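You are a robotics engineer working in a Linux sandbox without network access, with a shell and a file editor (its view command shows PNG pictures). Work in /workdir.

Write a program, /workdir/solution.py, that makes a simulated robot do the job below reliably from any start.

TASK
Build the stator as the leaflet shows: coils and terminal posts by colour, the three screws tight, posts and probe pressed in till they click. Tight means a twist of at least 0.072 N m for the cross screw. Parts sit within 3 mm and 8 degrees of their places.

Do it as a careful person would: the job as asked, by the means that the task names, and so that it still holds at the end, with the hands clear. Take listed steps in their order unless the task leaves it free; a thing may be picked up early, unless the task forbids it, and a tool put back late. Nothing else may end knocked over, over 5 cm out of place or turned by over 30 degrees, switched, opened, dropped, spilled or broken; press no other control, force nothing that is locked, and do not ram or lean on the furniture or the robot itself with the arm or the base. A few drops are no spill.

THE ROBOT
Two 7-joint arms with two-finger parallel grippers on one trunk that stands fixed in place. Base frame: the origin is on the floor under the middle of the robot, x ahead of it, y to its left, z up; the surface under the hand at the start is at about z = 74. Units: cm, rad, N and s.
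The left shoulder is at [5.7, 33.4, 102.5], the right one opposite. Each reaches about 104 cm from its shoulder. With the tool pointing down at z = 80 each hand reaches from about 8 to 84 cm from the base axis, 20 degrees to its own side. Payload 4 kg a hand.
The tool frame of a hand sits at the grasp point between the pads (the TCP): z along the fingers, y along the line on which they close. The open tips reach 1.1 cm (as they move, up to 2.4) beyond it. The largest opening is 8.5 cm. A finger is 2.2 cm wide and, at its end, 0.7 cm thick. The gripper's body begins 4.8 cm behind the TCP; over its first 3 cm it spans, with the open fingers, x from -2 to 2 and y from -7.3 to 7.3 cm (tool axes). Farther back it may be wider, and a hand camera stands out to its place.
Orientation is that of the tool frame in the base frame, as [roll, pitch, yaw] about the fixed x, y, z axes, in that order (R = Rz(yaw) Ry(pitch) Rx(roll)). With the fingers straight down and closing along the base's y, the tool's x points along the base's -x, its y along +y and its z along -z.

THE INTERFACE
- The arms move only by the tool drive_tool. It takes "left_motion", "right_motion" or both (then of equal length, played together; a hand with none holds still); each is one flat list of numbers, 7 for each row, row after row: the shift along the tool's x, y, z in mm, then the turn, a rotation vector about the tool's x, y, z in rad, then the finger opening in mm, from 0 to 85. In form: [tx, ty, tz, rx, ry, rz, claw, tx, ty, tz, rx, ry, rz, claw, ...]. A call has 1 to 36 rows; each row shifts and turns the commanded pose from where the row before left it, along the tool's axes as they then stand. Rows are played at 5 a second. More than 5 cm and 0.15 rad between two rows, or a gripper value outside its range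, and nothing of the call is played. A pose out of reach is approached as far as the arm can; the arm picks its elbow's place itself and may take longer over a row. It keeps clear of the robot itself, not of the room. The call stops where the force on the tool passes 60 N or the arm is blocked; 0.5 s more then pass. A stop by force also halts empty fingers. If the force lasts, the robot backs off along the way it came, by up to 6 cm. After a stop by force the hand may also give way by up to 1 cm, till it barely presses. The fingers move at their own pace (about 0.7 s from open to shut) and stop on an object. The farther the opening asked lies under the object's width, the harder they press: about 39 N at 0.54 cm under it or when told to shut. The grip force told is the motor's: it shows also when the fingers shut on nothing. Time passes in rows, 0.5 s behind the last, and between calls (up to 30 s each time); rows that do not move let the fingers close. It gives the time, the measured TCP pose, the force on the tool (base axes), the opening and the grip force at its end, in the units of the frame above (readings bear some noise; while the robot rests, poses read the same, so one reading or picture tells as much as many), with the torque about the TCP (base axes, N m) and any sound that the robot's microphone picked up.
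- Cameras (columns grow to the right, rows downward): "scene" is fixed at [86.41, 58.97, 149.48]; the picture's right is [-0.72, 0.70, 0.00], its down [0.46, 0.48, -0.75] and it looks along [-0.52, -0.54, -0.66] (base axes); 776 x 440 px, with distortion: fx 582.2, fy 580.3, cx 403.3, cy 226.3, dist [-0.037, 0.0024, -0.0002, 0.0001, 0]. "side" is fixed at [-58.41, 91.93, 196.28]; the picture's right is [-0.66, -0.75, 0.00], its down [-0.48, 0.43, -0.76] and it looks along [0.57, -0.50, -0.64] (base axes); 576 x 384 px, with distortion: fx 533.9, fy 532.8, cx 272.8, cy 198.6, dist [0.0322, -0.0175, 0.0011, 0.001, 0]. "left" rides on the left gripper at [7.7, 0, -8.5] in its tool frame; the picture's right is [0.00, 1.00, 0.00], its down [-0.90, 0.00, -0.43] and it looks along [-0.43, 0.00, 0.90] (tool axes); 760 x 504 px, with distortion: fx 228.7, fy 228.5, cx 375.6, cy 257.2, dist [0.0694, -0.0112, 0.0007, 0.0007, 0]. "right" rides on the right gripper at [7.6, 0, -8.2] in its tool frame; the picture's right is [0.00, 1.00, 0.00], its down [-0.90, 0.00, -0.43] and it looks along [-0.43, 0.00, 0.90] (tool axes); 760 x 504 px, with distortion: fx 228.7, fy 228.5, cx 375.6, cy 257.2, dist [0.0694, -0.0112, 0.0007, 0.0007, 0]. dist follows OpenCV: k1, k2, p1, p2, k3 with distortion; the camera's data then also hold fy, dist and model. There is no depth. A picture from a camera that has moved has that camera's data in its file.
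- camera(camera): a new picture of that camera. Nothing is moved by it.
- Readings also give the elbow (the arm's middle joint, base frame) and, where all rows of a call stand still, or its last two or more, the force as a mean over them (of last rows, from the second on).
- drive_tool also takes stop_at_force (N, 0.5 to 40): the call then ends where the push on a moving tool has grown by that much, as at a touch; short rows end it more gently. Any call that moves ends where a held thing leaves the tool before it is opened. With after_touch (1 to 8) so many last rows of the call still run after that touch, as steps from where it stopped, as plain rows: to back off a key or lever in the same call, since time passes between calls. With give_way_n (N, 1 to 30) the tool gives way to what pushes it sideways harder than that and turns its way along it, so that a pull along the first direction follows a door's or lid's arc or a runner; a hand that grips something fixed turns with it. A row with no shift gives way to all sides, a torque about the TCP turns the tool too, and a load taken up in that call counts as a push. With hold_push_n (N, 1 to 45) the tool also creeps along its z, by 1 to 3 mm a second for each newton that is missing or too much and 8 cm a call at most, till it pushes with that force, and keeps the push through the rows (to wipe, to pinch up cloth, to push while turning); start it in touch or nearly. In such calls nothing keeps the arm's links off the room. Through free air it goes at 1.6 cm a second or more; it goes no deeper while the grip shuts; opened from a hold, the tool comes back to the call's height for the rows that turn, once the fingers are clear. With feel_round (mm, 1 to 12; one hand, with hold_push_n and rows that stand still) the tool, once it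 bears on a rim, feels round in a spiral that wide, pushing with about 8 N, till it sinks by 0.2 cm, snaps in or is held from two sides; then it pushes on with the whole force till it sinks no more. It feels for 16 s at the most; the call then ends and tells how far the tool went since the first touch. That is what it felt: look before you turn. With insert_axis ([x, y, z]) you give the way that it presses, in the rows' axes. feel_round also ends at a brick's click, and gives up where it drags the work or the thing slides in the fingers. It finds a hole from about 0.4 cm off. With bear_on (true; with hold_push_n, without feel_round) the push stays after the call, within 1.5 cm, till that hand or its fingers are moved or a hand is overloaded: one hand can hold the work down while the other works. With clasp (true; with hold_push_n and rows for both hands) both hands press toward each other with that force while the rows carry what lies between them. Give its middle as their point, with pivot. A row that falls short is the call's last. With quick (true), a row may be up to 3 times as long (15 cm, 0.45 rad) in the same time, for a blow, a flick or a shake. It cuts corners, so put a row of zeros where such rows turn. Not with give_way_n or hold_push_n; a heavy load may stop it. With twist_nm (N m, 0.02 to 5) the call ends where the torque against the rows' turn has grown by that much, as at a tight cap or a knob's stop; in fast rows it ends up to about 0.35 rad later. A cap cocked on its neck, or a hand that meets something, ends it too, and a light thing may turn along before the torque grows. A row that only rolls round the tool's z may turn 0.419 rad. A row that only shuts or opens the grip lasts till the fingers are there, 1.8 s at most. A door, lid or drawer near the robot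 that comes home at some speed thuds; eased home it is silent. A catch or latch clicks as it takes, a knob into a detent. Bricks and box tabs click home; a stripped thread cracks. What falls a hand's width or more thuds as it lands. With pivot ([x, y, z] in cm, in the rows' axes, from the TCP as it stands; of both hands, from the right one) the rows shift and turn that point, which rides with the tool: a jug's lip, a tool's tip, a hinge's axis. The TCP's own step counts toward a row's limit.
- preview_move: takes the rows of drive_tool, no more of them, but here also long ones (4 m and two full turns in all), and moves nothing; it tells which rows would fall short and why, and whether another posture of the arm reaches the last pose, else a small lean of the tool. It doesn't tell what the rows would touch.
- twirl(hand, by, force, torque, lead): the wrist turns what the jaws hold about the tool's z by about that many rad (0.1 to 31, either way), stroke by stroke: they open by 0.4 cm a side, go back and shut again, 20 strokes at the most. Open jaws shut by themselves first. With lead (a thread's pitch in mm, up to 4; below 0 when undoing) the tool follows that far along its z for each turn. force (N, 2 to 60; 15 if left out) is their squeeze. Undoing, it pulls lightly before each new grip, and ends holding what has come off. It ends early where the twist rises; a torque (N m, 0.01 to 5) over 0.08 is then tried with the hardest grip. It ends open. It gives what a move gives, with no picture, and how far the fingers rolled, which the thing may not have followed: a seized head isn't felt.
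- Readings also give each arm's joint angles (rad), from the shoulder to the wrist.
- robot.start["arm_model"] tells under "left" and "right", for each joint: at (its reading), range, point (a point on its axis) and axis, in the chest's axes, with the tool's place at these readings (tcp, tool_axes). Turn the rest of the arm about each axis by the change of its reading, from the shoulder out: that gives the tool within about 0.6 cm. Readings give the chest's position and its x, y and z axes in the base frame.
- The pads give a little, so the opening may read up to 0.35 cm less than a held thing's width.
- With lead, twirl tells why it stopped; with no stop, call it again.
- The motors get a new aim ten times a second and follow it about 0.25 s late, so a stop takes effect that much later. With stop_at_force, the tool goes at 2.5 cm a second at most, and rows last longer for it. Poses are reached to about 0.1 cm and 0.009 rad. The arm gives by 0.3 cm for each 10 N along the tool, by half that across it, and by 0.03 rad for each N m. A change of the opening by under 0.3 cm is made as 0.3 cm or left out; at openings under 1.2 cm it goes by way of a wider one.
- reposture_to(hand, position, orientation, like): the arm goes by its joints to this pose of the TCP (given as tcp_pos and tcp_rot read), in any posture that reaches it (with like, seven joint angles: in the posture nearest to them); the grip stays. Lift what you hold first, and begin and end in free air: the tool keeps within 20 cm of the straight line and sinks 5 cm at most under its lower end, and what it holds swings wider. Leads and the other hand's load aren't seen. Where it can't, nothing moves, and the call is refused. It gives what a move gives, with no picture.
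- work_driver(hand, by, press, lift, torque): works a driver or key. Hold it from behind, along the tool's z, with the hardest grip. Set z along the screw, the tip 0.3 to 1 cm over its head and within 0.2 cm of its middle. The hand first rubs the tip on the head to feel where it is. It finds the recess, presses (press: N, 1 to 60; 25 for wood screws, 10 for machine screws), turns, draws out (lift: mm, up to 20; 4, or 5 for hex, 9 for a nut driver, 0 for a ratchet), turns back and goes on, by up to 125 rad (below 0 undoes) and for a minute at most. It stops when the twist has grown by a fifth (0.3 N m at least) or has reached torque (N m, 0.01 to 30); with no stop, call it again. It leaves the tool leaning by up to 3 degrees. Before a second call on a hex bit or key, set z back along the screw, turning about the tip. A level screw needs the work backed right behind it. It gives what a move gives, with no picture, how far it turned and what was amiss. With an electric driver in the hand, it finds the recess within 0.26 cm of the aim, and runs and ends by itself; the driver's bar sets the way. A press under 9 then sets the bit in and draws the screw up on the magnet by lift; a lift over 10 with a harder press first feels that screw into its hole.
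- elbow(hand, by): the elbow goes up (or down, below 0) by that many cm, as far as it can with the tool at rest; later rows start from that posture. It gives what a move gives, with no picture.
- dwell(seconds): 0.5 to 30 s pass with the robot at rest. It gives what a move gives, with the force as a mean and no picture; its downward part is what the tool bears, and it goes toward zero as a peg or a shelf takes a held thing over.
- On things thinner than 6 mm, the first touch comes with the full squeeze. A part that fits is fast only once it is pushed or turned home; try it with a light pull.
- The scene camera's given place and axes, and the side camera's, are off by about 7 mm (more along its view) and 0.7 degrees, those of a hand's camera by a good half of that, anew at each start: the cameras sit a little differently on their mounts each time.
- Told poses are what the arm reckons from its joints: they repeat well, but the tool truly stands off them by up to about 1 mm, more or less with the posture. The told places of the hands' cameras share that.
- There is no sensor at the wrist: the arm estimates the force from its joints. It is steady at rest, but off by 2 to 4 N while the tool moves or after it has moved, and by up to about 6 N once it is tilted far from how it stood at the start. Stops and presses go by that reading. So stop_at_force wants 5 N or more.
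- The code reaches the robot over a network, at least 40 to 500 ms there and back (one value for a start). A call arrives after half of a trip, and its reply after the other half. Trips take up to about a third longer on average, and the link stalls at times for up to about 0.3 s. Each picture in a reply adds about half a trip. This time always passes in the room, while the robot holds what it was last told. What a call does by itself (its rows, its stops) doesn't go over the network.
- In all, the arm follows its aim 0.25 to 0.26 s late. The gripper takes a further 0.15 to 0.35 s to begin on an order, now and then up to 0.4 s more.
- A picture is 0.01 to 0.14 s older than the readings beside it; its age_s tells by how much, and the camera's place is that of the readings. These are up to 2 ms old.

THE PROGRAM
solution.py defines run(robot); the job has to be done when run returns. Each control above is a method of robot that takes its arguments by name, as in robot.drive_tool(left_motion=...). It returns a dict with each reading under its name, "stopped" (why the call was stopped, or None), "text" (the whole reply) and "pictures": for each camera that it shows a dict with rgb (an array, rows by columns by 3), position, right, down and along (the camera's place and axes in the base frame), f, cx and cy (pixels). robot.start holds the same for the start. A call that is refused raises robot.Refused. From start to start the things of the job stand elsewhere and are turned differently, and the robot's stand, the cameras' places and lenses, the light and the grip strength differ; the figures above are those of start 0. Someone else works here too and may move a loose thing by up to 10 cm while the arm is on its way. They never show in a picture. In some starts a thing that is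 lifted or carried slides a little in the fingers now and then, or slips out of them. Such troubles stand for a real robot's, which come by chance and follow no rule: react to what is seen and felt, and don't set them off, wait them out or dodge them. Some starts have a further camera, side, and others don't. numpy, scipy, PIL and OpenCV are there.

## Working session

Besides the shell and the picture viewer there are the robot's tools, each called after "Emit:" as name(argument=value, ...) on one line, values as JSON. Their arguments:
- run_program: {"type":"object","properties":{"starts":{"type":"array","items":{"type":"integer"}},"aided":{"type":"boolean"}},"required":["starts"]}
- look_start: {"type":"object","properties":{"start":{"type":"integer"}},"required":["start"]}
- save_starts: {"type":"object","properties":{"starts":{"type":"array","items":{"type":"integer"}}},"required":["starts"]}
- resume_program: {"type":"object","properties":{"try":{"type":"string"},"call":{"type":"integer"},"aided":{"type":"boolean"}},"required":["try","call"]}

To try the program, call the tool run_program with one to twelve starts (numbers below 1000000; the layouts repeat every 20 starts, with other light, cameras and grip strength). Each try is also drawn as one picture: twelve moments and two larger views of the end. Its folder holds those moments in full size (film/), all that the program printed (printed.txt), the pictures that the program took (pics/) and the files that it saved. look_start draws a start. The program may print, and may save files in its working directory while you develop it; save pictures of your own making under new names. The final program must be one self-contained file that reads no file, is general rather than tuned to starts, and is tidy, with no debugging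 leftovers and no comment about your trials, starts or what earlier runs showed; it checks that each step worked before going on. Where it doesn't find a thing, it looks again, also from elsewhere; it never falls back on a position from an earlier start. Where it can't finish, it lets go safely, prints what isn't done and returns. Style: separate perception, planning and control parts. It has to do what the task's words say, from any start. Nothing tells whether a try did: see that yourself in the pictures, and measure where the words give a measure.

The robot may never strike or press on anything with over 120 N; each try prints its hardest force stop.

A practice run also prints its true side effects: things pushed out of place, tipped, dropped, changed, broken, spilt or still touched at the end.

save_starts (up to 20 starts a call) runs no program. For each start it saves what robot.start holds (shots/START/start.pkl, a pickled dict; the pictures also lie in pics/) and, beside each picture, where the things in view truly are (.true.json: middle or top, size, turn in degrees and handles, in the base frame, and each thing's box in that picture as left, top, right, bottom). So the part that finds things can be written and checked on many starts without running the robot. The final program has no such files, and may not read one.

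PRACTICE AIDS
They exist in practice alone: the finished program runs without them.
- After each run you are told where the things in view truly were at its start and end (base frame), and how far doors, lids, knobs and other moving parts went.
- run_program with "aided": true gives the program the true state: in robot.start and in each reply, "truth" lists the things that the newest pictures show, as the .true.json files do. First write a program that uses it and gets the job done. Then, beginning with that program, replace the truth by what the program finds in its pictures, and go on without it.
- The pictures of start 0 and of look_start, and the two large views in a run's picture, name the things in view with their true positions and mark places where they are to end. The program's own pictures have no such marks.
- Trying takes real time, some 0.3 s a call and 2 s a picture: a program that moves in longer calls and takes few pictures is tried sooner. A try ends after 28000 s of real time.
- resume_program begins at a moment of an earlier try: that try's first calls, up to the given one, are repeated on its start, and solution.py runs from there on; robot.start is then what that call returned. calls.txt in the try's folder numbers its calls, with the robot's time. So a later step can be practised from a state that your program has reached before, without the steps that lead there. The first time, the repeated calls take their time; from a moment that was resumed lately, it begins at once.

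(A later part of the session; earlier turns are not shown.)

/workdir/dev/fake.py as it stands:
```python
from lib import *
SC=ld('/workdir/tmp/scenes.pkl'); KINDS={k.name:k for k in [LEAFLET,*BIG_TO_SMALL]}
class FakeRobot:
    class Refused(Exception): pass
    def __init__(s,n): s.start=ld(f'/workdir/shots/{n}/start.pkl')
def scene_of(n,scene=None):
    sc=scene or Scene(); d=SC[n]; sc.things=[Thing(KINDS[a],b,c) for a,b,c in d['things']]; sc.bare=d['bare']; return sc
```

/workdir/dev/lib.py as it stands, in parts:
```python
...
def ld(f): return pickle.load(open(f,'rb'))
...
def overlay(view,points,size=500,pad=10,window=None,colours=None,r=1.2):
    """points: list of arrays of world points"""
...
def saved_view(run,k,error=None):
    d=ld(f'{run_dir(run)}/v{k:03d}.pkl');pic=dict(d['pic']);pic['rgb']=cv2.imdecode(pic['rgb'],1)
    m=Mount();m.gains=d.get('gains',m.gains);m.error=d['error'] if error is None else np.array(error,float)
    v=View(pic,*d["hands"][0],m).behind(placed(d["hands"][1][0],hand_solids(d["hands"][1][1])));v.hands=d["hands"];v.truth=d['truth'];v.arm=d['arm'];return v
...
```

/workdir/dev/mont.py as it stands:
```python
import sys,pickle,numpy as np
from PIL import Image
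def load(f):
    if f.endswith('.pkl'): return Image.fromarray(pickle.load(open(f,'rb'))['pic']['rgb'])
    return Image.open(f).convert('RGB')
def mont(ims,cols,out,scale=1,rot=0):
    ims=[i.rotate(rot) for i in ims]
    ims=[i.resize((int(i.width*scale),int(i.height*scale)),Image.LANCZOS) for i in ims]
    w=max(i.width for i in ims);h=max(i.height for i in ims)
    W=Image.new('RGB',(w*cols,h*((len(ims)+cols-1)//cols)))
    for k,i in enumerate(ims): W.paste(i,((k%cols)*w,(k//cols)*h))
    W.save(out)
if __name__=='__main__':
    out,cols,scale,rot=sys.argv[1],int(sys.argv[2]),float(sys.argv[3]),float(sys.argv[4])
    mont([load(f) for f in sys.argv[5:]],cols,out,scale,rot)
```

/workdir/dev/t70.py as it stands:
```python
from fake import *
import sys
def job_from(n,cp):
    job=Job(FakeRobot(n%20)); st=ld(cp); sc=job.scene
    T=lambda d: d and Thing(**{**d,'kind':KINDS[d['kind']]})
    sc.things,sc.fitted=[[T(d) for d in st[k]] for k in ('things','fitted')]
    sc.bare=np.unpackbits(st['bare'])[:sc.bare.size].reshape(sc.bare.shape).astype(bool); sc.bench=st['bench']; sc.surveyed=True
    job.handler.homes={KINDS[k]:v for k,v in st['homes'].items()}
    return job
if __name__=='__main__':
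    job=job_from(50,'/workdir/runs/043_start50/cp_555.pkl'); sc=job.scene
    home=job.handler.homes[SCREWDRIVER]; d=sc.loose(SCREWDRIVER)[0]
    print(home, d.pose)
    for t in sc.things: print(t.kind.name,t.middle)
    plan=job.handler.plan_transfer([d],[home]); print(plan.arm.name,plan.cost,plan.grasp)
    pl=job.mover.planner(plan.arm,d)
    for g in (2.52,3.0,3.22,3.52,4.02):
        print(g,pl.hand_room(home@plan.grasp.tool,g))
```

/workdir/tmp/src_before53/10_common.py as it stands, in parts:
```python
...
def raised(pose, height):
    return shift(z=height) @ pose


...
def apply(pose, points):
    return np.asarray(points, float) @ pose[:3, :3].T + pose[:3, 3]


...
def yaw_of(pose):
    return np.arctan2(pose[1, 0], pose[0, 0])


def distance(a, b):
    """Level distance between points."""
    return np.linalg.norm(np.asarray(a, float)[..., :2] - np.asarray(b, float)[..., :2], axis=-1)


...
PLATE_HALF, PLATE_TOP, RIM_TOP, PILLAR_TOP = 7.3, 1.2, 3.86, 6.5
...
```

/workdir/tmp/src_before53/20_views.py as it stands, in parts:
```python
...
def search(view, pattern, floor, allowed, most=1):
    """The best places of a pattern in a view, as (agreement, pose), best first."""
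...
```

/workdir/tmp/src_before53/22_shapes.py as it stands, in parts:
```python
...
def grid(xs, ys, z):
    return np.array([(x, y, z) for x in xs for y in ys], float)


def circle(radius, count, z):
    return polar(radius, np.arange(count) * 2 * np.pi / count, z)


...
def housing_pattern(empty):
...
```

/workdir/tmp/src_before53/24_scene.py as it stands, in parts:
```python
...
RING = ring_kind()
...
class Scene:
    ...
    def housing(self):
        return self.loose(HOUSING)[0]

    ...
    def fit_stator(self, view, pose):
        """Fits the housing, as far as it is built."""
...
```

```bash
cd /workdir && grep -n -i "SETBACK\|LOST\|60 N\|passed\|overload" runs/053_start74/log.txt | cut -c1-260; cat dev/lg.sh
```

```text
91:[268 t=698 v40]    LOST in drive_tool screw [ 41.81 -32.13  74.53] [1.6, 0.0]
92:[268 t=698 v40] SETBACK screw 3 the screw has got away
93:[269 t=701 v40]    drive_tool: None | stops so far: 1, the hardest at 60 N
94:[270 t=704 v40]    reposture_to: None | stops so far: 1, the hardest at 60 N
96:[272 t=712 v41]    reposture_to: None | stops so far: 1, the hardest at 60 N
97:[274 t=716 v42]    drive_tool: None | stops so far: 1, the hardest at 60 N
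98:[275 t=719 v42]    reposture_to: None | stops so far: 1, the hardest at 60 N
100:[277 t=724 v43]    drive_tool: None | stops so far: 1, the hardest at 60 N
101:[278 t=725 v43]    drive_tool: None | stops so far: 1, the hardest at 60 N
102:[279 t=728 v43]    drive_tool: None | stops so far: 1, the hardest at 60 N
103:[280 t=730 v43]    drive_tool: stopped in row 10 (right hand): the force on the tool changed by as much as was asked | stops so far: 1, the hardest at 60 N
104:[281 t=732 v43]    drive_tool: None | stops so far: 1, the hardest at 60 N
106:[282 t=735 v43]    drive_tool: None | stops so far: 1, the hardest at 60 N
107:[283 t=736 v43]    drive_tool: None | stops so far: 1, the hardest at 60 N
108:[284 t=737 v43]    drive_tool: None | stops so far: 1, the hardest at 60 N
109:[285 t=739 v43]    drive_tool: None | stops so far: 1, the hardest at 60 N
110:[286 t=740 v43]    drive_tool: None | stops so far: 1, the hardest at 60 N
112:[288 t=746 v44]    drive_tool: None | stops so far: 1, the hardest at 60 N
113:[289 t=747 v44]    drive_tool: None | stops so far: 1, the hardest at 60 N
114:[290 t=750 v44]    drive_tool: None | stops so far: 1, the hardest at 60 N
115:[291 t=751 v44]    drive_tool: None | stops so far: 1, the hardest at 60 N
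116:[292 t=754 v44]    drive_tool: stopped in row 10 (right hand): the force on the tool changed by as much as was asked | stops so far: 1, the hardest at 60 N
117:[293 t=756 v44]    drive_tool: None | stops so far: 1, the hardest at 60 N
119:[294 t=757 v44]    drive_tool: None | stops so far: 1, the hardest at 60 N
120:[295 t=762 v44]    reposture_to: None | stops so far: 1, the hardest at 60 N
121:[296 t=764 v44]    reposture_to: None | stops so far: 1, the hardest at 60 N
122:[297 t=771 v44]    reposture_to: None | stops so far: 1, the hardest at 60 N
123:[298 t=773 v44]    drive_tool: None | stops so far: 1, the hardest at 60 N
124:[299 t=776 v44]    reposture_to: None | stops so far: 1, the hardest at 60 N
125:[300 t=777 v44]    drive_tool: None | stops so far: 1, the hardest at 60 N
126:[301 t=780 v44]    drive_tool: None | stops so far: 1, the hardest at 60 N
127:[302 t=781 v44]    drive_tool: None | stops so far: 1, the hardest at 60 N
128:[303 t=782 v44]    drive_tool: None | stops so far: 1, the hardest at 60 N
129:[304 t=784 v44]    drive_tool: None | stops so far: 1, the hardest at 60 N
131:[305 t=786 v44]    drive_tool: None | stops so far: 1, the hardest at 60 N
132:[306 t=788 v44]    drive_tool: None | stops so far: 1, the hardest at 60 N
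133:[307 t=794 v44]    reposture_to: None | stops so far: 1, the hardest at 60 N
134:[308 t=797 v44]    reposture_to: None | stops so far: 1, the hardest at 60 N
136:[310 t=799 v45]    drive_tool: None | stops so far: 1, the hardest at 60 N
137:[311 t=800 v45]    drive_tool: None | stops so far: 1, the hardest at 60 N
138:[312 t=803 v45]    drive_tool: stopped in row 8 (left hand): the force on the tool changed by as much as was asked | stops so far: 1, the hardest at 60 N
140:[313 t=813 v45]    drive_tool: stopped in row 3 (left hand): it sank and bears again, or is held from two sides | the left tool went since the first touch: [-0.28, 0.16, -0.4] stops so far: 1, the hardest at 60 N
142:[314 t=815 v45]    drive_tool: None | stops so far: 1, the hardest at 60 N
143:[315 t=816 v45]    drive_tool: None | stops so far: 1, the hardest at 60 N
144:[316 t=818 v45]    drive_tool: None | stops so far: 1, the hardest at 60 N
145:[317 t=820 v45]    drive_tool: None | stops so far: 1, the hardest at 60 N
146:[318 t=821 v45]    drive_tool: None | stops so far: 1, the hardest at 60 N
147:[319 t=822 v45]    drive_tool: None | stops so far: 1, the hardest at 60 N
148:[320 t=824 v45]    drive_tool: None | stops so far: 1, the hardest at 60 N
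149:[321 t=827 v45]    drive_tool: stopped in row 14 (left hand): the force on the tool changed by as much as was asked | stops so far: 1, the hardest at 60 N
151:[322 t=828 v45]    drive_tool: None | stops so far: 1, the hardest at 60 N
153:[323 t=830 v45]    drive_tool: None | stops so far: 1, the hardest at 60 N
154:[324 t=835 v45]    drive_tool: None | stops so far: 1, the hardest at 60 N
155:[325 t=840 v45]    reposture_to: None | stops so far: 1, the hardest at 60 N
156:[326 t=845 v45]    reposture_to: None | stops so far: 1, the hardest at 60 N
158:[328 t=848 v46]    drive_tool: None | stops so far: 1, the hardest at 60 N
159:[329 t=850 v46]    drive_tool: None | stops so far: 1, the hardest at 60 N
160:[330 t=852 v46]    drive_tool: None | stops so far: 1, the hardest at 60 N
161:[331 t=855 v46]    drive_tool: stopped in row 8 (right hand): the force on the tool changed by as much as was asked | stops so far: 1, the hardest at 60 N
162:[332 t=857 v46]    drive_tool: None | stops so far: 1, the hardest at 60 N
164:[333 t=858 v46]    drive_tool: None | stops so far: 1, the hardest at 60 N
165:[334 t=870 v46]    reposture_to: None | stops so far: 1, the hardest at 60 N
166:[335 t=872 v46]    reposture_to: None | stops so far: 1, the hardest at 60 N
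167:[336 t=874 v46]    drive_tool: None | stops so far: 1, the hardest at 60 N
168:[337 t=877 v46]    drive_tool: stopped in row 13 (right hand): the force on the tool changed by as much as was asked | stops so far: 1, the hardest at 60 N
170:[338 t=879 v46]    drive_tool: None | stops so far: 1, the hardest at 60 N
171:[339 t=880 v46]    drive_tool: None | stops so far: 1, the hardest at 60 N
172:[340 t=881 v46]    drive_tool: None | stops so far: 1, the hardest at 60 N
173:[341 t=883 v46]    drive_tool: None | stops so far: 1, the hardest at 60 N
174:[342 t=884 v46]    drive_tool: None | stops so far: 1, the hardest at 60 N
176:[344 t=888 v47]    drive_tool: None | stops so far: 1, the hardest at 60 N
177:[345 t=890 v47]    drive_tool: None | stops so far: 1, the hardest at 60 N
178:[346 t=892 v47]    drive_tool: None | stops so far: 1, the hardest at 60 N
179:[347 t=893 v47]    drive_tool: None | stops so far: 1, the hardest at 60 N
180:[348 t=896 v47]    drive_tool: stopped in row 9 (right hand): the force on the tool changed by as much as was asked | stops so far: 1, the hardest at 60 N
181:[349 t=898 v47]    drive_tool: None | stops so far: 1, the hardest at 60 N
183:[350 t=899 v47]    drive_tool: None | stops so far: 1, the hardest at 60 N
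184:[351 t=905 v47]    reposture_to: None | stops so far: 1, the hardest at 60 N
185:[352 t=907 v47]    reposture_to: None | stops so far: 1, the hardest at 60 N
186:[353 t=910 v47]    reposture_to: None | stops so far: 1, the hardest at 60 N
187:[354 t=912 v47]    drive_tool: None | stops so far: 1, the hardest at 60 N
188:[355 t=915 v47]    reposture_to: None | stops so far: 1, the hardest at 60 N
189:[356 t=917 v47]    reposture_to: None | stops so far: 1, the hardest at 60 N
190:[357 t=919 v47]    drive_tool: None | stops so far: 1, the hardest at 60 N
191:[358 t=922 v47]    drive_tool: None | stops so far: 1, the hardest at 60 N
192:[359 t=923 v47]    drive_tool: None | stops so far: 1, the hardest at 60 N
193:[360 t=924 v47]    drive_tool: None | stops so far: 1, the hardest at 60 N
194:[361 t=926 v47]    drive_tool: None | stops so far: 1, the hardest at 60 N
196:[362 t=928 v47]    drive_tool: None | stops so far: 1, the hardest at 60 N
197:[363 t=930 v47]    drive_tool: None | stops so far: 1, the hardest at 60 N
198:[364 t=935 v47]    reposture_to: None | stops so far: 1, the hardest at 60 N
199:[365 t=936 v47]    drive_tool: None | stops so far: 1, the hardest at 60 N
200:[366 t=938 v47]    drive_tool: None | stops so far: 1, the hardest at 60 N
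201:[367 t=939 v47]    drive_tool: None | stops so far: 1, the hardest at 60 N
202:[368 t=943 v47]    drive_tool: stopped in row 15 (left hand): the force on the tool changed by as much as was asked | stops so far: 1, the hardest at 60 N
203:[369 t=944 v47]    drive_tool: None | stops so far: 1, the hardest at 60 N
205:[371 t=948 v48]    reposture_to: None | stops so far: 1, the hardest at 60 N
206:[372 t=950 v48]    reposture_to: None | stops so far: 1, the hardest at 60 N
208:[374 t=953 v49]    drive_tool: None | stops so far: 1, the hardest at 60 N
209:[375 t=954 v49]    drive_tool: None | stops so far: 1, the hardest at 60 N
210:[376 t=956 v49]    drive_tool: None | stops so far: 1, the hardest at 60 N
212:[377 t=996 v49]    work_driver: the bit has left its recess | stops so far: 1, the hardest at 60 N turned: 4.381
213:[378 t=997 v49]    drive_tool: None | stops so far: 1, the hardest at 60 N
214:[379 t=1000 v49]    reposture_to: None | stops so far: 1, the hardest at 60 N
215:[380 t=1002 v49]    reposture_to: None | stops so far: 1, the hardest at 60 N
216:[381 t=1004 v49]    reposture_to: None | stops so far: 1, the hardest at 60 N
218:[383 t=1007 v50]    drive_tool: None | stops so far: 1, the hardest at 60 N
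219:[384 t=1008 v50]    drive_tool: None | stops so far: 1, the hardest at 60 N
220:[385 t=1009 v50]    drive_tool: None | stops so far: 1, the hardest at 60 N
222:[386 t=1072 v50]    work_driver: None | stops so far: 1, the hardest at 60 N turned: 14.172
223:[387 t=1120 v50]    work_driver: None | stops so far: 1, the hardest at 60 N turned: 12.741
224:[388 t=1170 v50]    work_driver: the twist has grown | stops so far: 1, the hardest at 60 N turned: 12.113
225:[389 t=1182 v50]    work_driver: the twist has grown | stops so far: 1, the hardest at 60 N turned: 0.07
226:[390 t=1184 v50]    drive_tool: None | stops so far: 1, the hardest at 60 N
228:[391 t=1188 v50]    reposture_to: None | stops so far: 1, the hardest at 60 N
229:[392 t=1190 v50]    reposture_to: None | stops so far: 1, the hardest at 60 N
230:[393 t=1192 v50]    drive_tool: None | stops so far: 1, the hardest at 60 N
231:[394 t=1196 v50]    drive_tool: stopped in row 15 (left hand): the force on the tool changed by as much as was asked | stops so far: 1, the hardest at 60 N
232:[395 t=1197 v50]    drive_tool: None | stops so far: 1, the hardest at 60 N
234:[397 t=1201 v51]    reposture_to: None | stops so far: 1, the hardest at 60 N
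235:[398 t=1204 v51]    reposture_to: None | stops so far: 1, the hardest at 60 N
237:[400 t=1206 v52]    drive_tool: None | stops so far: 1, the hardest at 60 N
239:[401 t=1269 v52]    work_driver: the bit has found no recess | stops so far: 1, the hardest at 60 N turned: 0.0
240:[402 t=1270 v52]    drive_tool: None | stops so far: 1, the hardest at 60 N
241:[403 t=1273 v52]    reposture_to: None | stops so far: 1, the hardest at 60 N
242:[404 t=1275 v52]    reposture_to: None | stops so far: 1, the hardest at 60 N
244:[406 t=1278 v53]    drive_tool: None | stops so far: 1, the hardest at 60 N
245:[407 t=1279 v53]    drive_tool: None | stops so far: 1, the hardest at 60 N
246:[408 t=1280 v53]    drive_tool: None | stops so far: 1, the hardest at 60 N
248:[409 t=1314 v53]    work_driver: the bit has found no recess | stops so far: 1, the hardest at 60 N turned: 2.112
249:[410 t=1315 v53]    drive_tool: None | stops so far: 1, the hardest at 60 N
250:[411 t=1318 v53]    reposture_to: None | stops so far: 1, the hardest at 60 N
251:[412 t=1319 v53]    reposture_to: None | stops so far: 1, the hardest at 60 N
252:[413 t=1321 v53]    drive_tool: None | stops so far: 1, the hardest at 60 N
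253:[414 t=1322 v53]    drive_tool: None | stops so far: 1, the hardest at 60 N
254:[415 t=1323 v53]    drive_tool: None | stops so far: 1, the hardest at 60 N
255:[416 t=1327 v53]    drive_tool: stopped in row 14 (left hand): the force on the tool changed by as much as was asked | stops so far: 1, the hardest at 60 N
256:[417 t=1328 v53]    drive_tool: None | stops so far: 1, the hardest at 60 N
258:[419 t=1331 v54]    drive_tool: None | stops so far: 1, the hardest at 60 N
259:[420 t=1335 v54]    drive_tool: stopped in row 13 (left hand): the force on the tool changed by as much as was asked | stops so far: 1, the hardest at 60 N
260:[421 t=1338 v54]    drive_tool: None | stops so far: 1, the hardest at 60 N
261:[422 t=1339 v54]    drive_tool: None | stops so far: 1, the hardest at 60 N
263:[424 t=1344 v55]    reposture_to: None | stops so far: 1, the hardest at 60 N
264:[425 t=1346 v55]    reposture_to: None | stops so far: 1, the hardest at 60 N
265:[426 t=1348 v55]    drive_tool: None | stops so far: 1, the hardest at 60 N
266:[427 t=1349 v55]    drive_tool: None | stops so far: 1, the hardest at 60 N
267:[428 t=1350 v55]    drive_tool: None | stops so far: 1, the hardest at 60 N
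268:[429 t=1354 v55]    drive_tool: stopped in row 14 (left hand): the force on the tool changed by as much as was asked | stops so far: 1, the hardest at 60 N
269:[430 t=1355 v55]    drive_tool: None | stops so far: 1, the hardest at 60 N
271:[432 t=1358 v56]    drive_tool: None | stops so far: 1, the hardest at 60 N
272:[433 t=1359 v56]    drive_tool: None | stops so far: 1, the hardest at 60 N
273:[434 t=1360 v56]    drive_tool: None | stops so far: 1, the hardest at 60 N
274:[435 t=1364 v56]    drive_tool: stopped in row 15 (left hand): the force on the tool changed by as much as was asked | stops so far: 1, the hardest at 60 N
275:[436 t=1367 v56]    drive_tool: None | stops so far: 1, the hardest at 60 N
276:[437 t=1368 v56]    drive_tool: None | stops so far: 1, the hardest at 60 N
278:[439 t=1371 v57]    drive_tool: None | stops so far: 1, the hardest at 60 N
279:[440 t=1372 v57]    drive_tool: None | stops so far: 1, the hardest at 60 N
280:[441 t=1374 v57]    drive_tool: None | stops so far: 1, the hardest at 60 N
281:[442 t=1378 v57]    drive_tool: stopped in row 15 (left hand): the force on the tool changed by as much as was asked | stops so far: 1, the hardest at 60 N
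282:[443 t=1379 v57]    drive_tool: None | stops so far: 1, the hardest at 60 N
284:[445 t=1382 v58]    drive_tool: None | stops so far: 1, the hardest at 60 N
285:[446 t=1383 v58]    drive_tool: None | stops so far: 1, the hardest at 60 N
286:[447 t=1384 v58]    drive_tool: None | stops so far: 1, the hardest at 60 N
287:[448 t=1388 v58]    drive_tool: stopped in row 14 (left hand): the force on the tool changed by as much as was asked | stops so far: 1, the hardest at 60 N
288:[449 t=1391 v58]    drive_tool: None | stops so far: 1, the hardest at 60 N
289:[450 t=1392 v58]    drive_tool: None | stops so far: 1, the hardest at 60 N
291:[452 t=1395 v59]    drive_tool: None | stops so far: 1, the hardest at 60 N
292:[453 t=1397 v59]    drive_tool: None | stops so far: 1, the hardest at 60 N
293:[454 t=1398 v59]    drive_tool: None | stops so far: 1, the hardest at 60 N
< truncated lines 170-372 >
...he hardest at 60 N
537:[682 t=2270 v84]    drive_tool: None | stops so far: 1, the hardest at 60 N
538:[683 t=2274 v84]    reposture_to: None | stops so far: 1, the hardest at 60 N
539:[684 t=2275 v84]    drive_tool: None | stops so far: 1, the hardest at 60 N
540:[685 t=2278 v84]    drive_tool: None | stops so far: 1, the hardest at 60 N
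541:[686 t=2279 v84]    drive_tool: None | stops so far: 1, the hardest at 60 N
542:[687 t=2280 v84]    drive_tool: None | stops so far: 1, the hardest at 60 N
543:[688 t=2283 v84]    drive_tool: None | stops so far: 1, the hardest at 60 N
545:[689 t=2284 v84]    drive_tool: None | stops so far: 1, the hardest at 60 N
546:[690 t=2286 v84]    drive_tool: None | stops so far: 1, the hardest at 60 N
547:[691 t=2291 v84]    reposture_to: None | stops so far: 1, the hardest at 60 N
548:[692 t=2295 v84]    reposture_to: None | stops so far: 1, the hardest at 60 N
550:[694 t=2298 v85]    drive_tool: None | stops so far: 1, the hardest at 60 N
551:[695 t=2299 v85]    drive_tool: None | stops so far: 1, the hardest at 60 N
552:[696 t=2300 v85]    drive_tool: None | stops so far: 1, the hardest at 60 N
553:[697 t=2303 v85]    drive_tool: stopped in row 10 (right hand): the force on the tool changed by as much as was asked | stops so far: 1, the hardest at 60 N
555:[698 t=2306 v85]    drive_tool: stopped in row 3 (right hand): it sank and bears again, or is held from two sides | the right tool went since the first touch: [-0.02, 0.0, -0.61] stops so far: 1, the hardest at 60 N
557:[699 t=2308 v85]    drive_tool: None | stops so far: 1, the hardest at 60 N
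558:[700 t=2309 v85]    drive_tool: None | stops so far: 1, the hardest at 60 N
559:[701 t=2310 v85]    drive_tool: None | stops so far: 1, the hardest at 60 N
560:[702 t=2312 v85]    drive_tool: None | stops so far: 1, the hardest at 60 N
561:[703 t=2314 v85]    drive_tool: None | stops so far: 1, the hardest at 60 N
562:[704 t=2317 v85]    drive_tool: stopped in row 13 (right hand): the force on the tool changed by as much as was asked | stops so far: 1, the hardest at 60 N
564:[705 t=2321 v85]    drive_tool: None | stops so far: 1, the hardest at 60 N
566:[706 t=2324 v85]    drive_tool: None | heard: snap stops so far: 1, the hardest at 60 N
568:[707 t=2325 v85]    drive_tool: None | stops so far: 1, the hardest at 60 N
570:[708 t=2332 v85]    reposture_to: None | stops so far: 1, the hardest at 60 N
571:[709 t=2334 v85]    reposture_to: None | stops so far: 1, the hardest at 60 N
573:[711 t=2338 v86]    drive_tool: None | stops so far: 1, the hardest at 60 N
574:[712 t=2341 v86]    reposture_to: None | stops so far: 1, the hardest at 60 N
575:[713 t=2342 v86]    reposture_to: None | stops so far: 1, the hardest at 60 N
577:[715 t=2345 v87]    drive_tool: None | stops so far: 1, the hardest at 60 N
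578:[716 t=2347 v87]    drive_tool: None | stops so far: 1, the hardest at 60 N
580:[718 t=2349 v88]    drive_tool: None | stops so far: 1, the hardest at 60 N
581:[719 t=2350 v88]    drive_tool: None | stops so far: 1, the hardest at 60 N
582:[720 t=2353 v88]    drive_tool: None | stops so far: 1, the hardest at 60 N
583:[721 t=2356 v88]    drive_tool: stopped in row 11 (right hand): the force on the tool changed by as much as was asked | stops so far: 1, the hardest at 60 N
584:[722 t=2358 v88]    drive_tool: None | stops so far: 1, the hardest at 60 N
586:[723 t=2359 v88]    drive_tool: None | stops so far: 1, the hardest at 60 N
587:[724 t=2364 v88]    reposture_to: None | stops so far: 1, the hardest at 60 N
588:[725 t=2366 v88]    reposture_to: None | stops so far: 1, the hardest at 60 N
589:[726 t=2370 v88]    reposture_to: None | stops so far: 1, the hardest at 60 N
590:[727 t=2372 v88]    reposture_to: None | stops so far: 1, the hardest at 60 N
591:[728 t=2374 v88]    drive_tool: None | stops so far: 1, the hardest at 60 N
592:[729 t=2378 v88]    reposture_to: None | stops so far: 1, the hardest at 60 N
593:[730 t=2379 v88]    drive_tool: None | stops so far: 1, the hardest at 60 N
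594:[731 t=2382 v88]    drive_tool: None | stops so far: 1, the hardest at 60 N
595:[732 t=2383 v88]    drive_tool: None | stops so far: 1, the hardest at 60 N
596:[733 t=2384 v88]    drive_tool: None | stops so far: 1, the hardest at 60 N
597:[734 t=2386 v88]    drive_tool: None | stops so far: 1, the hardest at 60 N
599:[735 t=2388 v88]    drive_tool: None | stops so far: 1, the hardest at 60 N
600:[736 t=2390 v88]    drive_tool: None | stops so far: 1, the hardest at 60 N
601:[737 t=2395 v88]    reposture_to: None | stops so far: 1, the hardest at 60 N
602:[738 t=2398 v88]    reposture_to: None | stops so far: 1, the hardest at 60 N
604:[740 t=2401 v89]    drive_tool: None | stops so far: 1, the hardest at 60 N
605:[741 t=2402 v89]    drive_tool: None | stops so far: 1, the hardest at 60 N
606:[742 t=2405 v89]    drive_tool: stopped in row 9 (left hand): the force on the tool changed by as much as was asked | stops so far: 1, the hardest at 60 N
608:[743 t=2411 v89]    drive_tool: stopped in row 3 (left hand): it sank and bears again, or is held from two sides | the left tool went since the first touch: [-0.08, 0.15, -0.67] stops so far: 1, the hardest at 60 N
610:[744 t=2413 v89]    drive_tool: None | stops so far: 1, the hardest at 60 N
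611:[745 t=2414 v89]    drive_tool: None | stops so far: 1, the hardest at 60 N
612:[746 t=2415 v89]    drive_tool: None | stops so far: 1, the hardest at 60 N
613:[747 t=2417 v89]    drive_tool: None | stops so far: 1, the hardest at 60 N
614:[748 t=2419 v89]    drive_tool: None | stops so far: 1, the hardest at 60 N
615:[749 t=2422 v89]    drive_tool: stopped in row 12 (left hand): the force on the tool changed by as much as was asked | stops so far: 1, the hardest at 60 N
617:[750 t=2425 v89]    drive_tool: None | stops so far: 1, the hardest at 60 N
619:[751 t=2429 v89]    drive_tool: None | heard: snap stops so far: 1, the hardest at 60 N
621:[752 t=2430 v89]    drive_tool: None | stops so far: 1, the hardest at 60 N
623:[753 t=2436 v89]    reposture_to: None | stops so far: 1, the hardest at 60 N
624:[754 t=2442 v89]    reposture_to: None | stops so far: 1, the hardest at 60 N
626:[756 t=2444 v90]    drive_tool: None | stops so far: 1, the hardest at 60 N
627:[757 t=2449 v90]    reposture_to: None | stops so far: 1, the hardest at 60 N
629:[759 t=2452 v91]    drive_tool: None | stops so far: 1, the hardest at 60 N
630:[760 t=2453 v91]    drive_tool: None | stops so far: 1, the hardest at 60 N
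631:[761 t=2455 v91]    drive_tool: None | stops so far: 1, the hardest at 60 N
632:[762 t=2458 v91]    drive_tool: stopped in row 11 (right hand): the force on the tool changed by as much as was asked | stops so far: 1, the hardest at 60 N
633:[763 t=2460 v91]    drive_tool: None | stops so far: 1, the hardest at 60 N
635:[764 t=2462 v91]    drive_tool: None | stops so far: 1, the hardest at 60 N
636:[765 t=2468 v91]    reposture_to: None | stops so far: 1, the hardest at 60 N
637:[766 t=2473 v91]    reposture_to: None | stops so far: 1, the hardest at 60 N
638:[767 t=2475 v91]    reposture_to: None | stops so far: 1, the hardest at 60 N
639:[768 t=2477 v91]    drive_tool: None | stops so far: 1, the hardest at 60 N
640:[769 t=2480 v91]    reposture_to: None | stops so far: 1, the hardest at 60 N
641:[770 t=2482 v91]    drive_tool: None | stops so far: 1, the hardest at 60 N
642:[771 t=2485 v91]    drive_tool: None | stops so far: 1, the hardest at 60 N
643:[772 t=2486 v91]    drive_tool: None | stops so far: 1, the hardest at 60 N
644:[773 t=2488 v91]    drive_tool: None | stops so far: 1, the hardest at 60 N
646:[774 t=2489 v91]    drive_tool: None | stops so far: 1, the hardest at 60 N
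647:[775 t=2491 v91]    drive_tool: None | stops so far: 1, the hardest at 60 N
648:[776 t=2496 v91]    reposture_to: None | stops so far: 1, the hardest at 60 N
649:[777 t=2499 v91]    reposture_to: None | stops so far: 1, the hardest at 60 N
651:[779 t=2502 v92]    drive_tool: None | stops so far: 1, the hardest at 60 N
652:[780 t=2504 v92]    drive_tool: stopped in row 8 (left hand): the force on the tool changed by as much as was asked | stops so far: 1, the hardest at 60 N
654:[781 t=2513 v92]    drive_tool: stopped in row 3 (left hand): it sank and bears again, or is held from two sides | the left tool went since the first touch: [-0.1, 0.1, 0.02] stops so far: 1, the hardest at 60 N
656:[782 t=2514 v92]    drive_tool: None | stops so far: 1, the hardest at 60 N
657:[783 t=2516 v92]    drive_tool: None | stops so far: 1, the hardest at 60 N
658:[784 t=2517 v92]    drive_tool: None | stops so far: 1, the hardest at 60 N
659:[785 t=2519 v92]    drive_tool: None | stops so far: 1, the hardest at 60 N
660:[786 t=2521 v92]    drive_tool: None | stops so far: 1, the hardest at 60 N
661:[787 t=2522 v92]    drive_tool: None | stops so far: 1, the hardest at 60 N
662:[788 t=2523 v92]    drive_tool: None | stops so far: 1, the hardest at 60 N
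663:[789 t=2526 v92]    drive_tool: stopped in row 13 (left hand): the force on the tool changed by as much as was asked | stops so far: 1, the hardest at 60 N
665:[790 t=2530 v92]    drive_tool: None | heard: snap stops so far: 1, the hardest at 60 N
667:[791 t=2531 v92]    drive_tool: None | stops so far: 1, the hardest at 60 N
669:[792 t=2533 v92]    drive_tool: None | stops so far: 1, the hardest at 60 N
670:[793 t=2538 v92]    reposture_to: None | stops so far: 1, the hardest at 60 N
671:[794 t=2542 v92]    reposture_to: None | stops so far: 1, the hardest at 60 N
673:[796 t=2544 v93]    drive_tool: None | stops so far: 1, the hardest at 60 N
674:[797 t=2545 v93]    drive_tool: None | stops so far: 1, the hardest at 60 N
675:[798 t=2548 v93]    drive_tool: None | stops so far: 1, the hardest at 60 N
676:[799 t=2549 v93]    drive_tool: None | stops so far: 1, the hardest at 60 N
677:[800 t=2552 v93]    drive_tool: stopped in row 11 (right hand): the force on the tool changed by as much as was asked | stops so far: 1, the hardest at 60 N
678:[801 t=2554 v93]    drive_tool: None | stops so far: 1, the hardest at 60 N
680:[802 t=2555 v93]    drive_tool: None | stops so far: 1, the hardest at 60 N
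681:[803 t=2560 v93]    reposture_to: None | stops so far: 1, the hardest at 60 N
682:[804 t=2564 v93]    reposture_to: None | stops so far: 1, the hardest at 60 N
683:[805 t=2567 v93]    reposture_to: None | stops so far: 1, the hardest at 60 N
684:[806 t=2572 v93]    reposture_to: None | stops so far: 1, the hardest at 60 N
685:[807 t=2573 v93]    reposture_to: None | stops so far: 1, the hardest at 60 N
686:[808 t=2575 v93]    drive_tool: None | stops so far: 1, the hardest at 60 N
687:[809 t=2578 v93]    reposture_to: None | stops so far: 1, the hardest at 60 N
688:[810 t=2580 v93]    drive_tool: None | stops so far: 1, the hardest at 60 N
689:[811 t=2583 v93]    drive_tool: None | stops so far: 1, the hardest at 60 N
690:[812 t=2585 v93]    drive_tool: None | stops so far: 1, the hardest at 60 N
692:[813 t=2586 v93]    drive_tool: None | stops so far: 1, the hardest at 60 N
693:[814 t=2588 v93]    drive_tool: None | stops so far: 1, the hardest at 60 N
694:[815 t=2593 v93]    reposture_to: None | stops so far: 1, the hardest at 60 N
695:[816 t=2596 v93]    reposture_to: None | stops so far: 1, the hardest at 60 N
696:[817 t=2599 v93]    reposture_to: None | stops so far: 1, the hardest at 60 N
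698:[819 t=2601 v94]    drive_tool: None | stops so far: 1, the hardest at 60 N
699:[820 t=2602 v94]    drive_tool: None | stops so far: 1, the hardest at 60 N
700:[821 t=2603 v94]    drive_tool: None | stops so far: 1, the hardest at 60 N
701:[822 t=2607 v94]    drive_tool: stopped in row 17 (left hand): the force on the tool changed by as much as was asked | stops so far: 1, the hardest at 60 N
703:[823 t=2625 v94]    drive_tool: None | the left tool went since the first touch: [0.04, 0.08, -0.37] stops so far: 1, the hardest at 60 N
705:[824 t=2627 v94]    drive_tool: None | stops so far: 1, the hardest at 60 N
706:[825 t=2628 v94]    drive_tool: None | stops so far: 1, the hardest at 60 N
707:[826 t=2630 v94]    drive_tool: None | stops so far: 1, the hardest at 60 N
708:[827 t=2631 v94]    drive_tool: None | stops so far: 1, the hardest at 60 N
709:[828 t=2633 v94]    drive_tool: None | stops so far: 1, the hardest at 60 N
710:[829 t=2637 v94]    drive_tool: stopped in row 18 (left hand): the force on the tool changed by as much as was asked | stops so far: 1, the hardest at 60 N
712:[830 t=2641 v94]    drive_tool: None | heard: snap stops so far: 1, the hardest at 60 N
714:[831 t=2642 v94]    drive_tool: None | stops so far: 1, the hardest at 60 N
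716:[832 t=2648 v94]    reposture_to: None | stops so far: 1, the hardest at 60 N
717:[833 t=2650 v94]    reposture_to: None | stops so far: 1, the hardest at 60 N
719:[835 t=2654 v95]    drive_tool: None | stops so far: 1, the hardest at 60 N
720:[836 t=2657 v95]    reposture_to: None | stops so far: 1, the hardest at 60 N
721:[837 t=2662 v95]    reposture_to: None | stops so far: 1, the hardest at 60 N
722:[838 t=2663 v95]    reposture_to: None | stops so far: 1, the hardest at 60 N
724:[840 t=2666 v96]    drive_tool: None | stops so far: 1, the hardest at 60 N
725:[841 t=2667 v96]    drive_tool: None | stops so far: 1, the hardest at 60 N
726:[842 t=2669 v96]    drive_tool: None | stops so far: 1, the hardest at 60 N
727:[843 t=2672 v96]    drive_tool: stopped in row 11 (right hand): the force on the tool changed by as much as was asked | stops so far: 1, the hardest at 60 N
728:[844 t=2675 v96]    drive_tool: None | stops so far: 1, the hardest at 60 N
730:[845 t=2676 v96]    drive_tool: None | stops so far: 1, the hardest at 60 N
731:[846 t=2682 v96]    reposture_to: None | stops so far: 1, the hardest at 60 N
732:[847 t=2686 v96]    reposture_to: None | stops so far: 1, the hardest at 60 N
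733:[848 t=2689 v96]    reposture_to: None | stops so far: 1, the hardest at 60 N
734:[849 t=2690 v96]    drive_tool: None | stops so far: 1, the hardest at 60 N
735:[850 t=2694 v96]    drive_tool: stopped in row 11 (right hand): the force on the tool changed by as much as was asked | stops so far: 1, the hardest at 60 N
737:[851 t=2695 v96]    drive_tool: None | stops so far: 1, the hardest at 60 N
738:[852 t=2697 v96]    drive_tool: None | stops so far: 1, the hardest at 60 N
739:[853 t=2698 v96]    drive_tool: None | stops so far: 1, the hardest at 60 N
740:[854 t=2700 v96]    drive_tool: None | stops so far: 1, the hardest at 60 N
743:[856 t=2706 v97]    reposture_to: None | stops so far: 1, the hardest at 60 N
#!/bin/bash
# lg.sh run start from to : compact log between call numbers
awk -v a=$3 -v b=$4 '{n=substr($1,2)+0; if(n>=a&&n<=b) print}' /workdir/runs/0$1_start$2/log.txt | grep -v -E "${5:-XXXX}" | sed -E 's/np\.float64//g; s/ +/ /g; s/t=[0-9]+ //; s/drive_tool: //; s/\((left|right) hand\): //; s/the push on the tool has grown by/push+/' | cut -c1-${W:-150}
```

```bash
cd /workdir && for s in 72 74; do sed -i -E 's/ ?stops so far: [0-9]+, the hardest at [0-9]+ N//; /(drive_tool|reposture_to): None \|$/d' runs/053_start$s/log.txt; done; sed -i 's/r"(clock|left_|right_|chest|/r"(clock|stops so far|left_|right_|chest|/' dev/hooks.py; W=210 dev/lg.sh 53 72 650 705 "changed by as much"; sed -n '672,688p' runs/053_start72/calls.txt | cut -c1-260; echo; W=210 dev/lg.sh 53 74 255 272
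```

```text
[650 v82] lead 0.19131995775041533 [0.91 0.42 0. ]
[653 v83] pick blue post right [ 77.91 -25.02 74.71] 0.86 [0.04 0. 0.5 0.58] 0
[658 v83] gripped True -0.05 0.48 [-3.1 -2.1 1.2]
[668 v83] taker gap 1.4 False [-0.3 1.4 1.5] [ 5. -2.2 0.4]
[673 v84] housing [50.33 2.66 74. ] [-0.07 -0.02]
[676 v84] inserted [ 0.03 -0.03 -0.76] [ 0.7 -0.5 0.4]
[678 v85] housing [50.33 2.66 74. ] [-0.07 -0.02]
[682 v85] inserted [ 0. -0.02 -0.77] [0.4 0.1 1. ]
[683 v85] SETBACK blue post the blue post won't go into its hole
[685 v85] reposture_to: stopped the force on the tool passed its limit at 60 N (the readings are from after the stop) |
[685 v85] SETBACK in recovery a move was stopped: stopped the force on the tool passed its limit at 60 N (the readings are from after the stop); the commanded pose is now the measured one
[693 v85] put down -0.01 [ 50.03 -13.02 75.73]
[698 v86] searched blue post [ 54. -14. 74.02] [(array([ 50.79, -11.79, 74.71]), (0.86))]
[704 v89] lead 0.10291942889873784 [-0.35 0.94 0. ]
672 2216.7 s reposture_to
673 2216.9 s camera
674 2219.7 s drive_tool
675 2220.6 s drive_tool
676 2224.5 s drive_tool
677 2225.8 s drive_tool
678 2226.1 s camera
679 2228.9 s drive_tool
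680 2229.8 s drive_tool
681 2230.7 s drive_tool
682 2234.4 s drive_tool
683 2235.7 s drive_tool
684 2237.1 s drive_tool
685 2240.0 s reposture_to
686 2241.3 s drive_tool
687 2245.1 s reposture_to
688 2246.8 s reposture_to

[257 v39] stopped in row 15 the force on the tool changed by as much as was asked | 
[257 v39] head at screw -0.11 [-0.4 0.5 2.4] 0.71
[258 v39] CHECKPOINT next: screw 3
[262 v40] pick screw right [ 41.71 -32.05 74.33] 0.87 [0.34 0.08 0.42 1.17] 0
[266 v40] stopped in row 10 the force on the tool changed by as much as was asked | 
[267 v40] gripped True -0.07 0.39 [-0.6 1.5 0.5]
[268 v40] LOST in drive_tool screw [ 41.81 -32.13 74.53] [1.6, 0.0]
[268 v40] SETBACK screw 3 the screw has got away
[271 v41] searched screw [ 40. -28. 74.] [(array([ 43.41, -34.54, 74.33]), (0.9))]
```

```bash
cd /workdir/dev && W=200 ./lg.sh 53 72 605 650 "changed by as much" ; cat > t80.py <<'EOF'
from lib import *
d='/workdir/runs/053_start72'
mont([overlay(saved_view(d,k),[],480,window=(0,0,760,504)) for k in (80,81,82,84,85,87)],3,'/workdir/tmp/m.png')
for k in range(79,90): v=saved_view(d,k); print(k,v.arm,v.tool[:3,3],ld(f'{d}/v{k:03d}.pkl')['call'])
EOF
python t80.py; awk '$1>=620 && $1<=700' ../runs/053_start72/hops.txt
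```

```text
[609 v78] bit -0.0 1.0 [-0.2 -0.04 15.53] 2.88
[611 v79] housing [50.35 2.65 74. ] [-0.06 -0.01]
[614 v79] aim [49.13 -3.37 82.63] lean 0.5 [ 0.76 0.66 0.14 1.13 -0.09 1.36 1.98]
[615 v79] work_driver: it turns freely and follows no thread | turned: 9.983
[618 v80] housing [50.33 2.66 74. ] [-0.07 -0.02]
[619 v80] aim [49.15 -3.36 82.56] lean 0.4 [ 0.7 0.65 0.01 1.13 -0.01 1.35 2.45]
[620 v80] work_driver: None | turned: 13.893
[621 v80] work_driver: None | turned: 14.277
[622 v80] work_driver: the twist has grown | turned: 1.501
[623 v80] work_driver: the twist has grown | turned: 0.087
[624 v80] CHECKPOINT next: laying the screwdriver down
[633 v80] taker gap 2.52 False [3.4 0.9 2.1] [-3.7 -1.3 -0.7]
[642 v80] put down -0.01 [ 45.86 -35.34 75.11]
[646 v80] CHECKPOINT next: blue post
[648 v81] lead 0.08659461112043965 [0.9 0.43 0. ]
[650 v82] lead 0.19131995775041533 [0.91 0.42 0. ]
79 left [ 48.946  -3.295 100.106] 611
80 left [48.969 -3.267 99.931] 618
81 right [ 73.908 -25.424  86.71 ] 648
82 right [ 75.905 -28.486  86.647] 650
83 right [ 76.045 -25.896  84.509] 653
84 left [51.128  7.025 89.26 ] 673
85 left [51.153  7.048 89.402] 678
86 left [ 51.992 -10.474  92.002] 698
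87 left [48.359  6.171 94.   ] 700
88 left [49.632 18.75  89.966] 702
89 left [50.828 -7.735 86.724] 704
625 6.5 0.82 1.14 screwdriver [64.06 22.01 94.21]
629 6.2 1.76 0.01 None [64.   15.94 90.81]
636 1.8 0.22 0.01 None [ 59.07  26.21 105.67]
637 2.9 0.79 0.04 None [ 33.96  46.99 105.05]
638 7.7 1.19 0.02 screwdriver [ 66.74 -10.48  84.06]
639 2.5 0.55 0.01 screwdriver [ 47.95 -18.94  79.17]
640 2.0 0.41 0.01 screwdriver [ 44.18 -35.34  79.22]
647 5.4 1.35 0.0 None [ 73.89 -25.44  86.66]
649 5.3 1.09 0.02 None [ 75.93 -28.51  86.66]
652 3.1 0.63 0.03 None [ 76.01 -25.92  84.51]
660 3.8 0.12 0.02 blue post [ 76.07 -33.84  79.48]
661 1.9 0.26 0.01 blue post [ 73.18 -18.12  80.06]
662 6.2 1.46 0.06 blue post [59.1  19.75 82.97]
664 4.8 1.24 0.04 None [58.03 21.94 95.01]
671 5.6 1.65 0.09 None [ 33.91 -47.02 105.02]
672 2.3 0.28 0.01 blue post [51.11  6.9  89.24]
685 2.9 0.24 0.07 blue post [57.45 13.01 83.72]
687 3.8 0.16 0.08 blue post [57.58 12.84 83.67]
688 1.7 0.33 0.07 blue post [65.47  4.83 80.69]
689 1.9 0.37 0.04 blue post [ 57.43 -11.19  80.68]
690 1.5 0.22 0.03 blue post [ 49.68 -12.52  80.75]
697 5.9 1.59 0.01 None [ 52.   -10.49  91.99]
699 3.8 0.59 0.02 None [48.29  6.1  93.98]
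```

View /workdir/tmp/m.png

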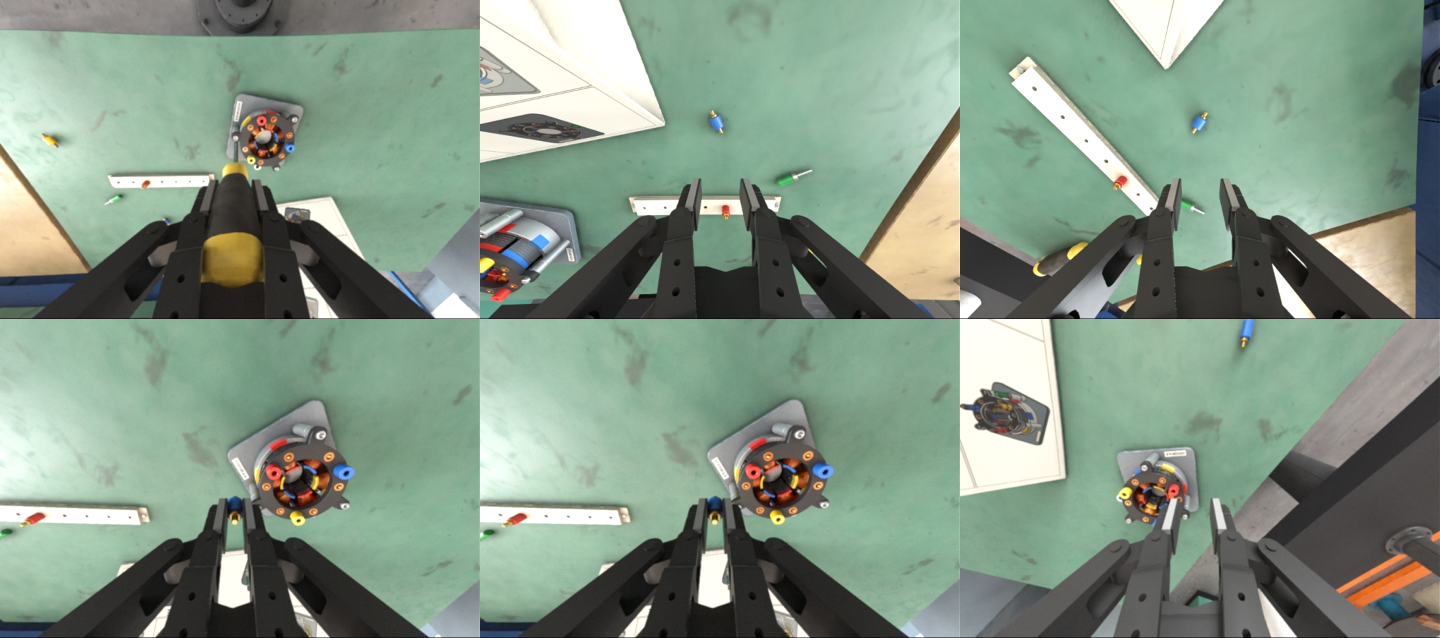

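```bash
cd /workdir/dev && cat > t81.py <<'EOF'
from t70 import *
d='/workdir/runs/053_start72'
job=job_from(72,d+'/cp_646.pkl'); sc=job.scene; H=sc.housing.pose
print(H[:3,3],np.degrees(yaw_of(H)))
for k in (81,82,83,84,85,86,87):
    v=saved_view(d,k); t=time.time()
    f=sc.fit_stator(v,H)
    places=search(v,housing_pattern(False),sc.bench,lambda s:distance(s,sc.housing.middle)<20,3)
    print(k,'in place',round(f.share,2),f.pose[:2,3],[(round(m,2),p[:2,3].round(1).tolist(),round(np.degrees(yaw_of(p))),round(sc.fit_stator(v,p).share,2)) for m,p in places],round(time.time()-t,1))
EOF
python t81.py; ls ../runs/053_start72/film ../runs/053_start72/pics | head -20
```

```text
[50.328  2.664 74.002] -10.73788590628337
81 in place 0.0 [50.328  2.664] [(np.float64(0.55), [69.4, 1.7], -175, np.float64(0.09)), (np.float64(0.5), [58.2, 6.9], -46, np.float64(0.16)), (np.float64(0.49), [65.9, 7.5], -123, np.float64(0.12))] 0.5
82 in place 0.0 [50.328  2.664] [] 0.1
83 in place 0.06 [50.324  2.567] [] 0.1
84 in place 0.03 [50.69   2.931] [(np.float64(0.61), [55.5, -15.9], -87, np.float64(0.02)), (np.float64(0.52), [54.4, -21.8], -15, np.float64(0.08))] 0.6
85 in place 0.03 [50.785  2.915] [(np.float64(0.61), [55.5, -16.0], -86, np.float64(0.02))] 0.5
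86 in place 0.02 [50.678  2.656] [(np.float64(0.65), [74.8, 8.5], 144, np.float64(0.11)), (np.float64(0.63), [74.7, 2.2], 155, np.float64(0.04))] 0.5
87 in place 0.02 [50.237  2.671] [(np.float64(0.63), [69.7, 13.5], -11, np.float64(0.09)), (np.float64(0.6), [51.5, 15.7], 30, np.float64(0.74)), (np.float64(0.58), [64.3, 10.4], 38, np.float64(0.04))] 0.5
../runs/053_start72/film:
00_0s.png
01_99s.png
02_145s.png
03_243s.png
04_388s.png
05_536s.png
06_840s.png
07_1123s.png
08_1447s.png
09_1894s.png
10_2252s.png
11_2648s.png

../runs/053_start72/pics:
000_left.json
000_left.png
000_right.json
000_right.png
000_scene.json
```

```bash
cd /workdir/dev && cat > t81.py <<'EOF'
from t70 import *
d='/workdir/runs/053_start72'
job=job_from(72,d+'/cp_646.pkl'); sc=job.scene; H=sc.housing.pose
ims=[]
for k in (81,82,83,84,85,86,87):
    v=saved_view(d,k); t=time.time()
    places=search(v,RING.pattern,sc.bench+PILLAR_TOP,lambda s:distance(s,sc.housing.middle)<24,2)
    print(k,[(round(m,2),p[:2,3].round(1).tolist(),round(np.degrees(yaw_of(p))),round(sc.fit_stator(v,raised(p,-PILLAR_TOP)).share,2)) for m,p in places],round(time.time()-t,1))
    if k in (81,83,84): ims.append(overlay(v,[apply(H,circle(5.2,40,7.3)),apply(H,grid((-7.3,7.3),np.linspace(-7.3,7.3,12),1.2))],480,window=(0,0,760,504)))
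ims+=[Image.open(d+'/film/'+f).convert('RGB').resize((480,300)) for f in ('09_1894s.png','10_2252s.png','11_2648s.png')]
mont(ims,3,'/workdir/tmp/m.png')
EOF
python t81.py
```

```text
81 [(np.float64(0.5), [58.4, 2.1], -101, np.float64(0.21)), (np.float64(0.47), [65.2, 1.7], 175, np.float64(0.14))] 0.2
82 [] 0.1
83 [] 0.1
84 [(np.float64(1.0), [51.6, 15.2], 33, np.float64(0.71)), (np.float64(0.55), [56.7, 10.5], 141, np.float64(0.14))] 0.3
85 [(np.float64(1.0), [51.7, 15.3], 33, np.float64(0.73)), (np.float64(0.54), [56.8, 10.6], 143, np.float64(0.14))] 0.2
86 [(np.float64(0.33), [68.7, 12.1], -122, np.float64(0.12)), (np.float64(0.32), [65.4, 8.6], -134, np.float64(0.08))] 0.2
87 [(np.float64(0.43), [49.1, 18.9], -162, np.float64(0.18)), (np.float64(0.37), [53.3, -13.1], 25, np.float64(0.08))] 0.2
```

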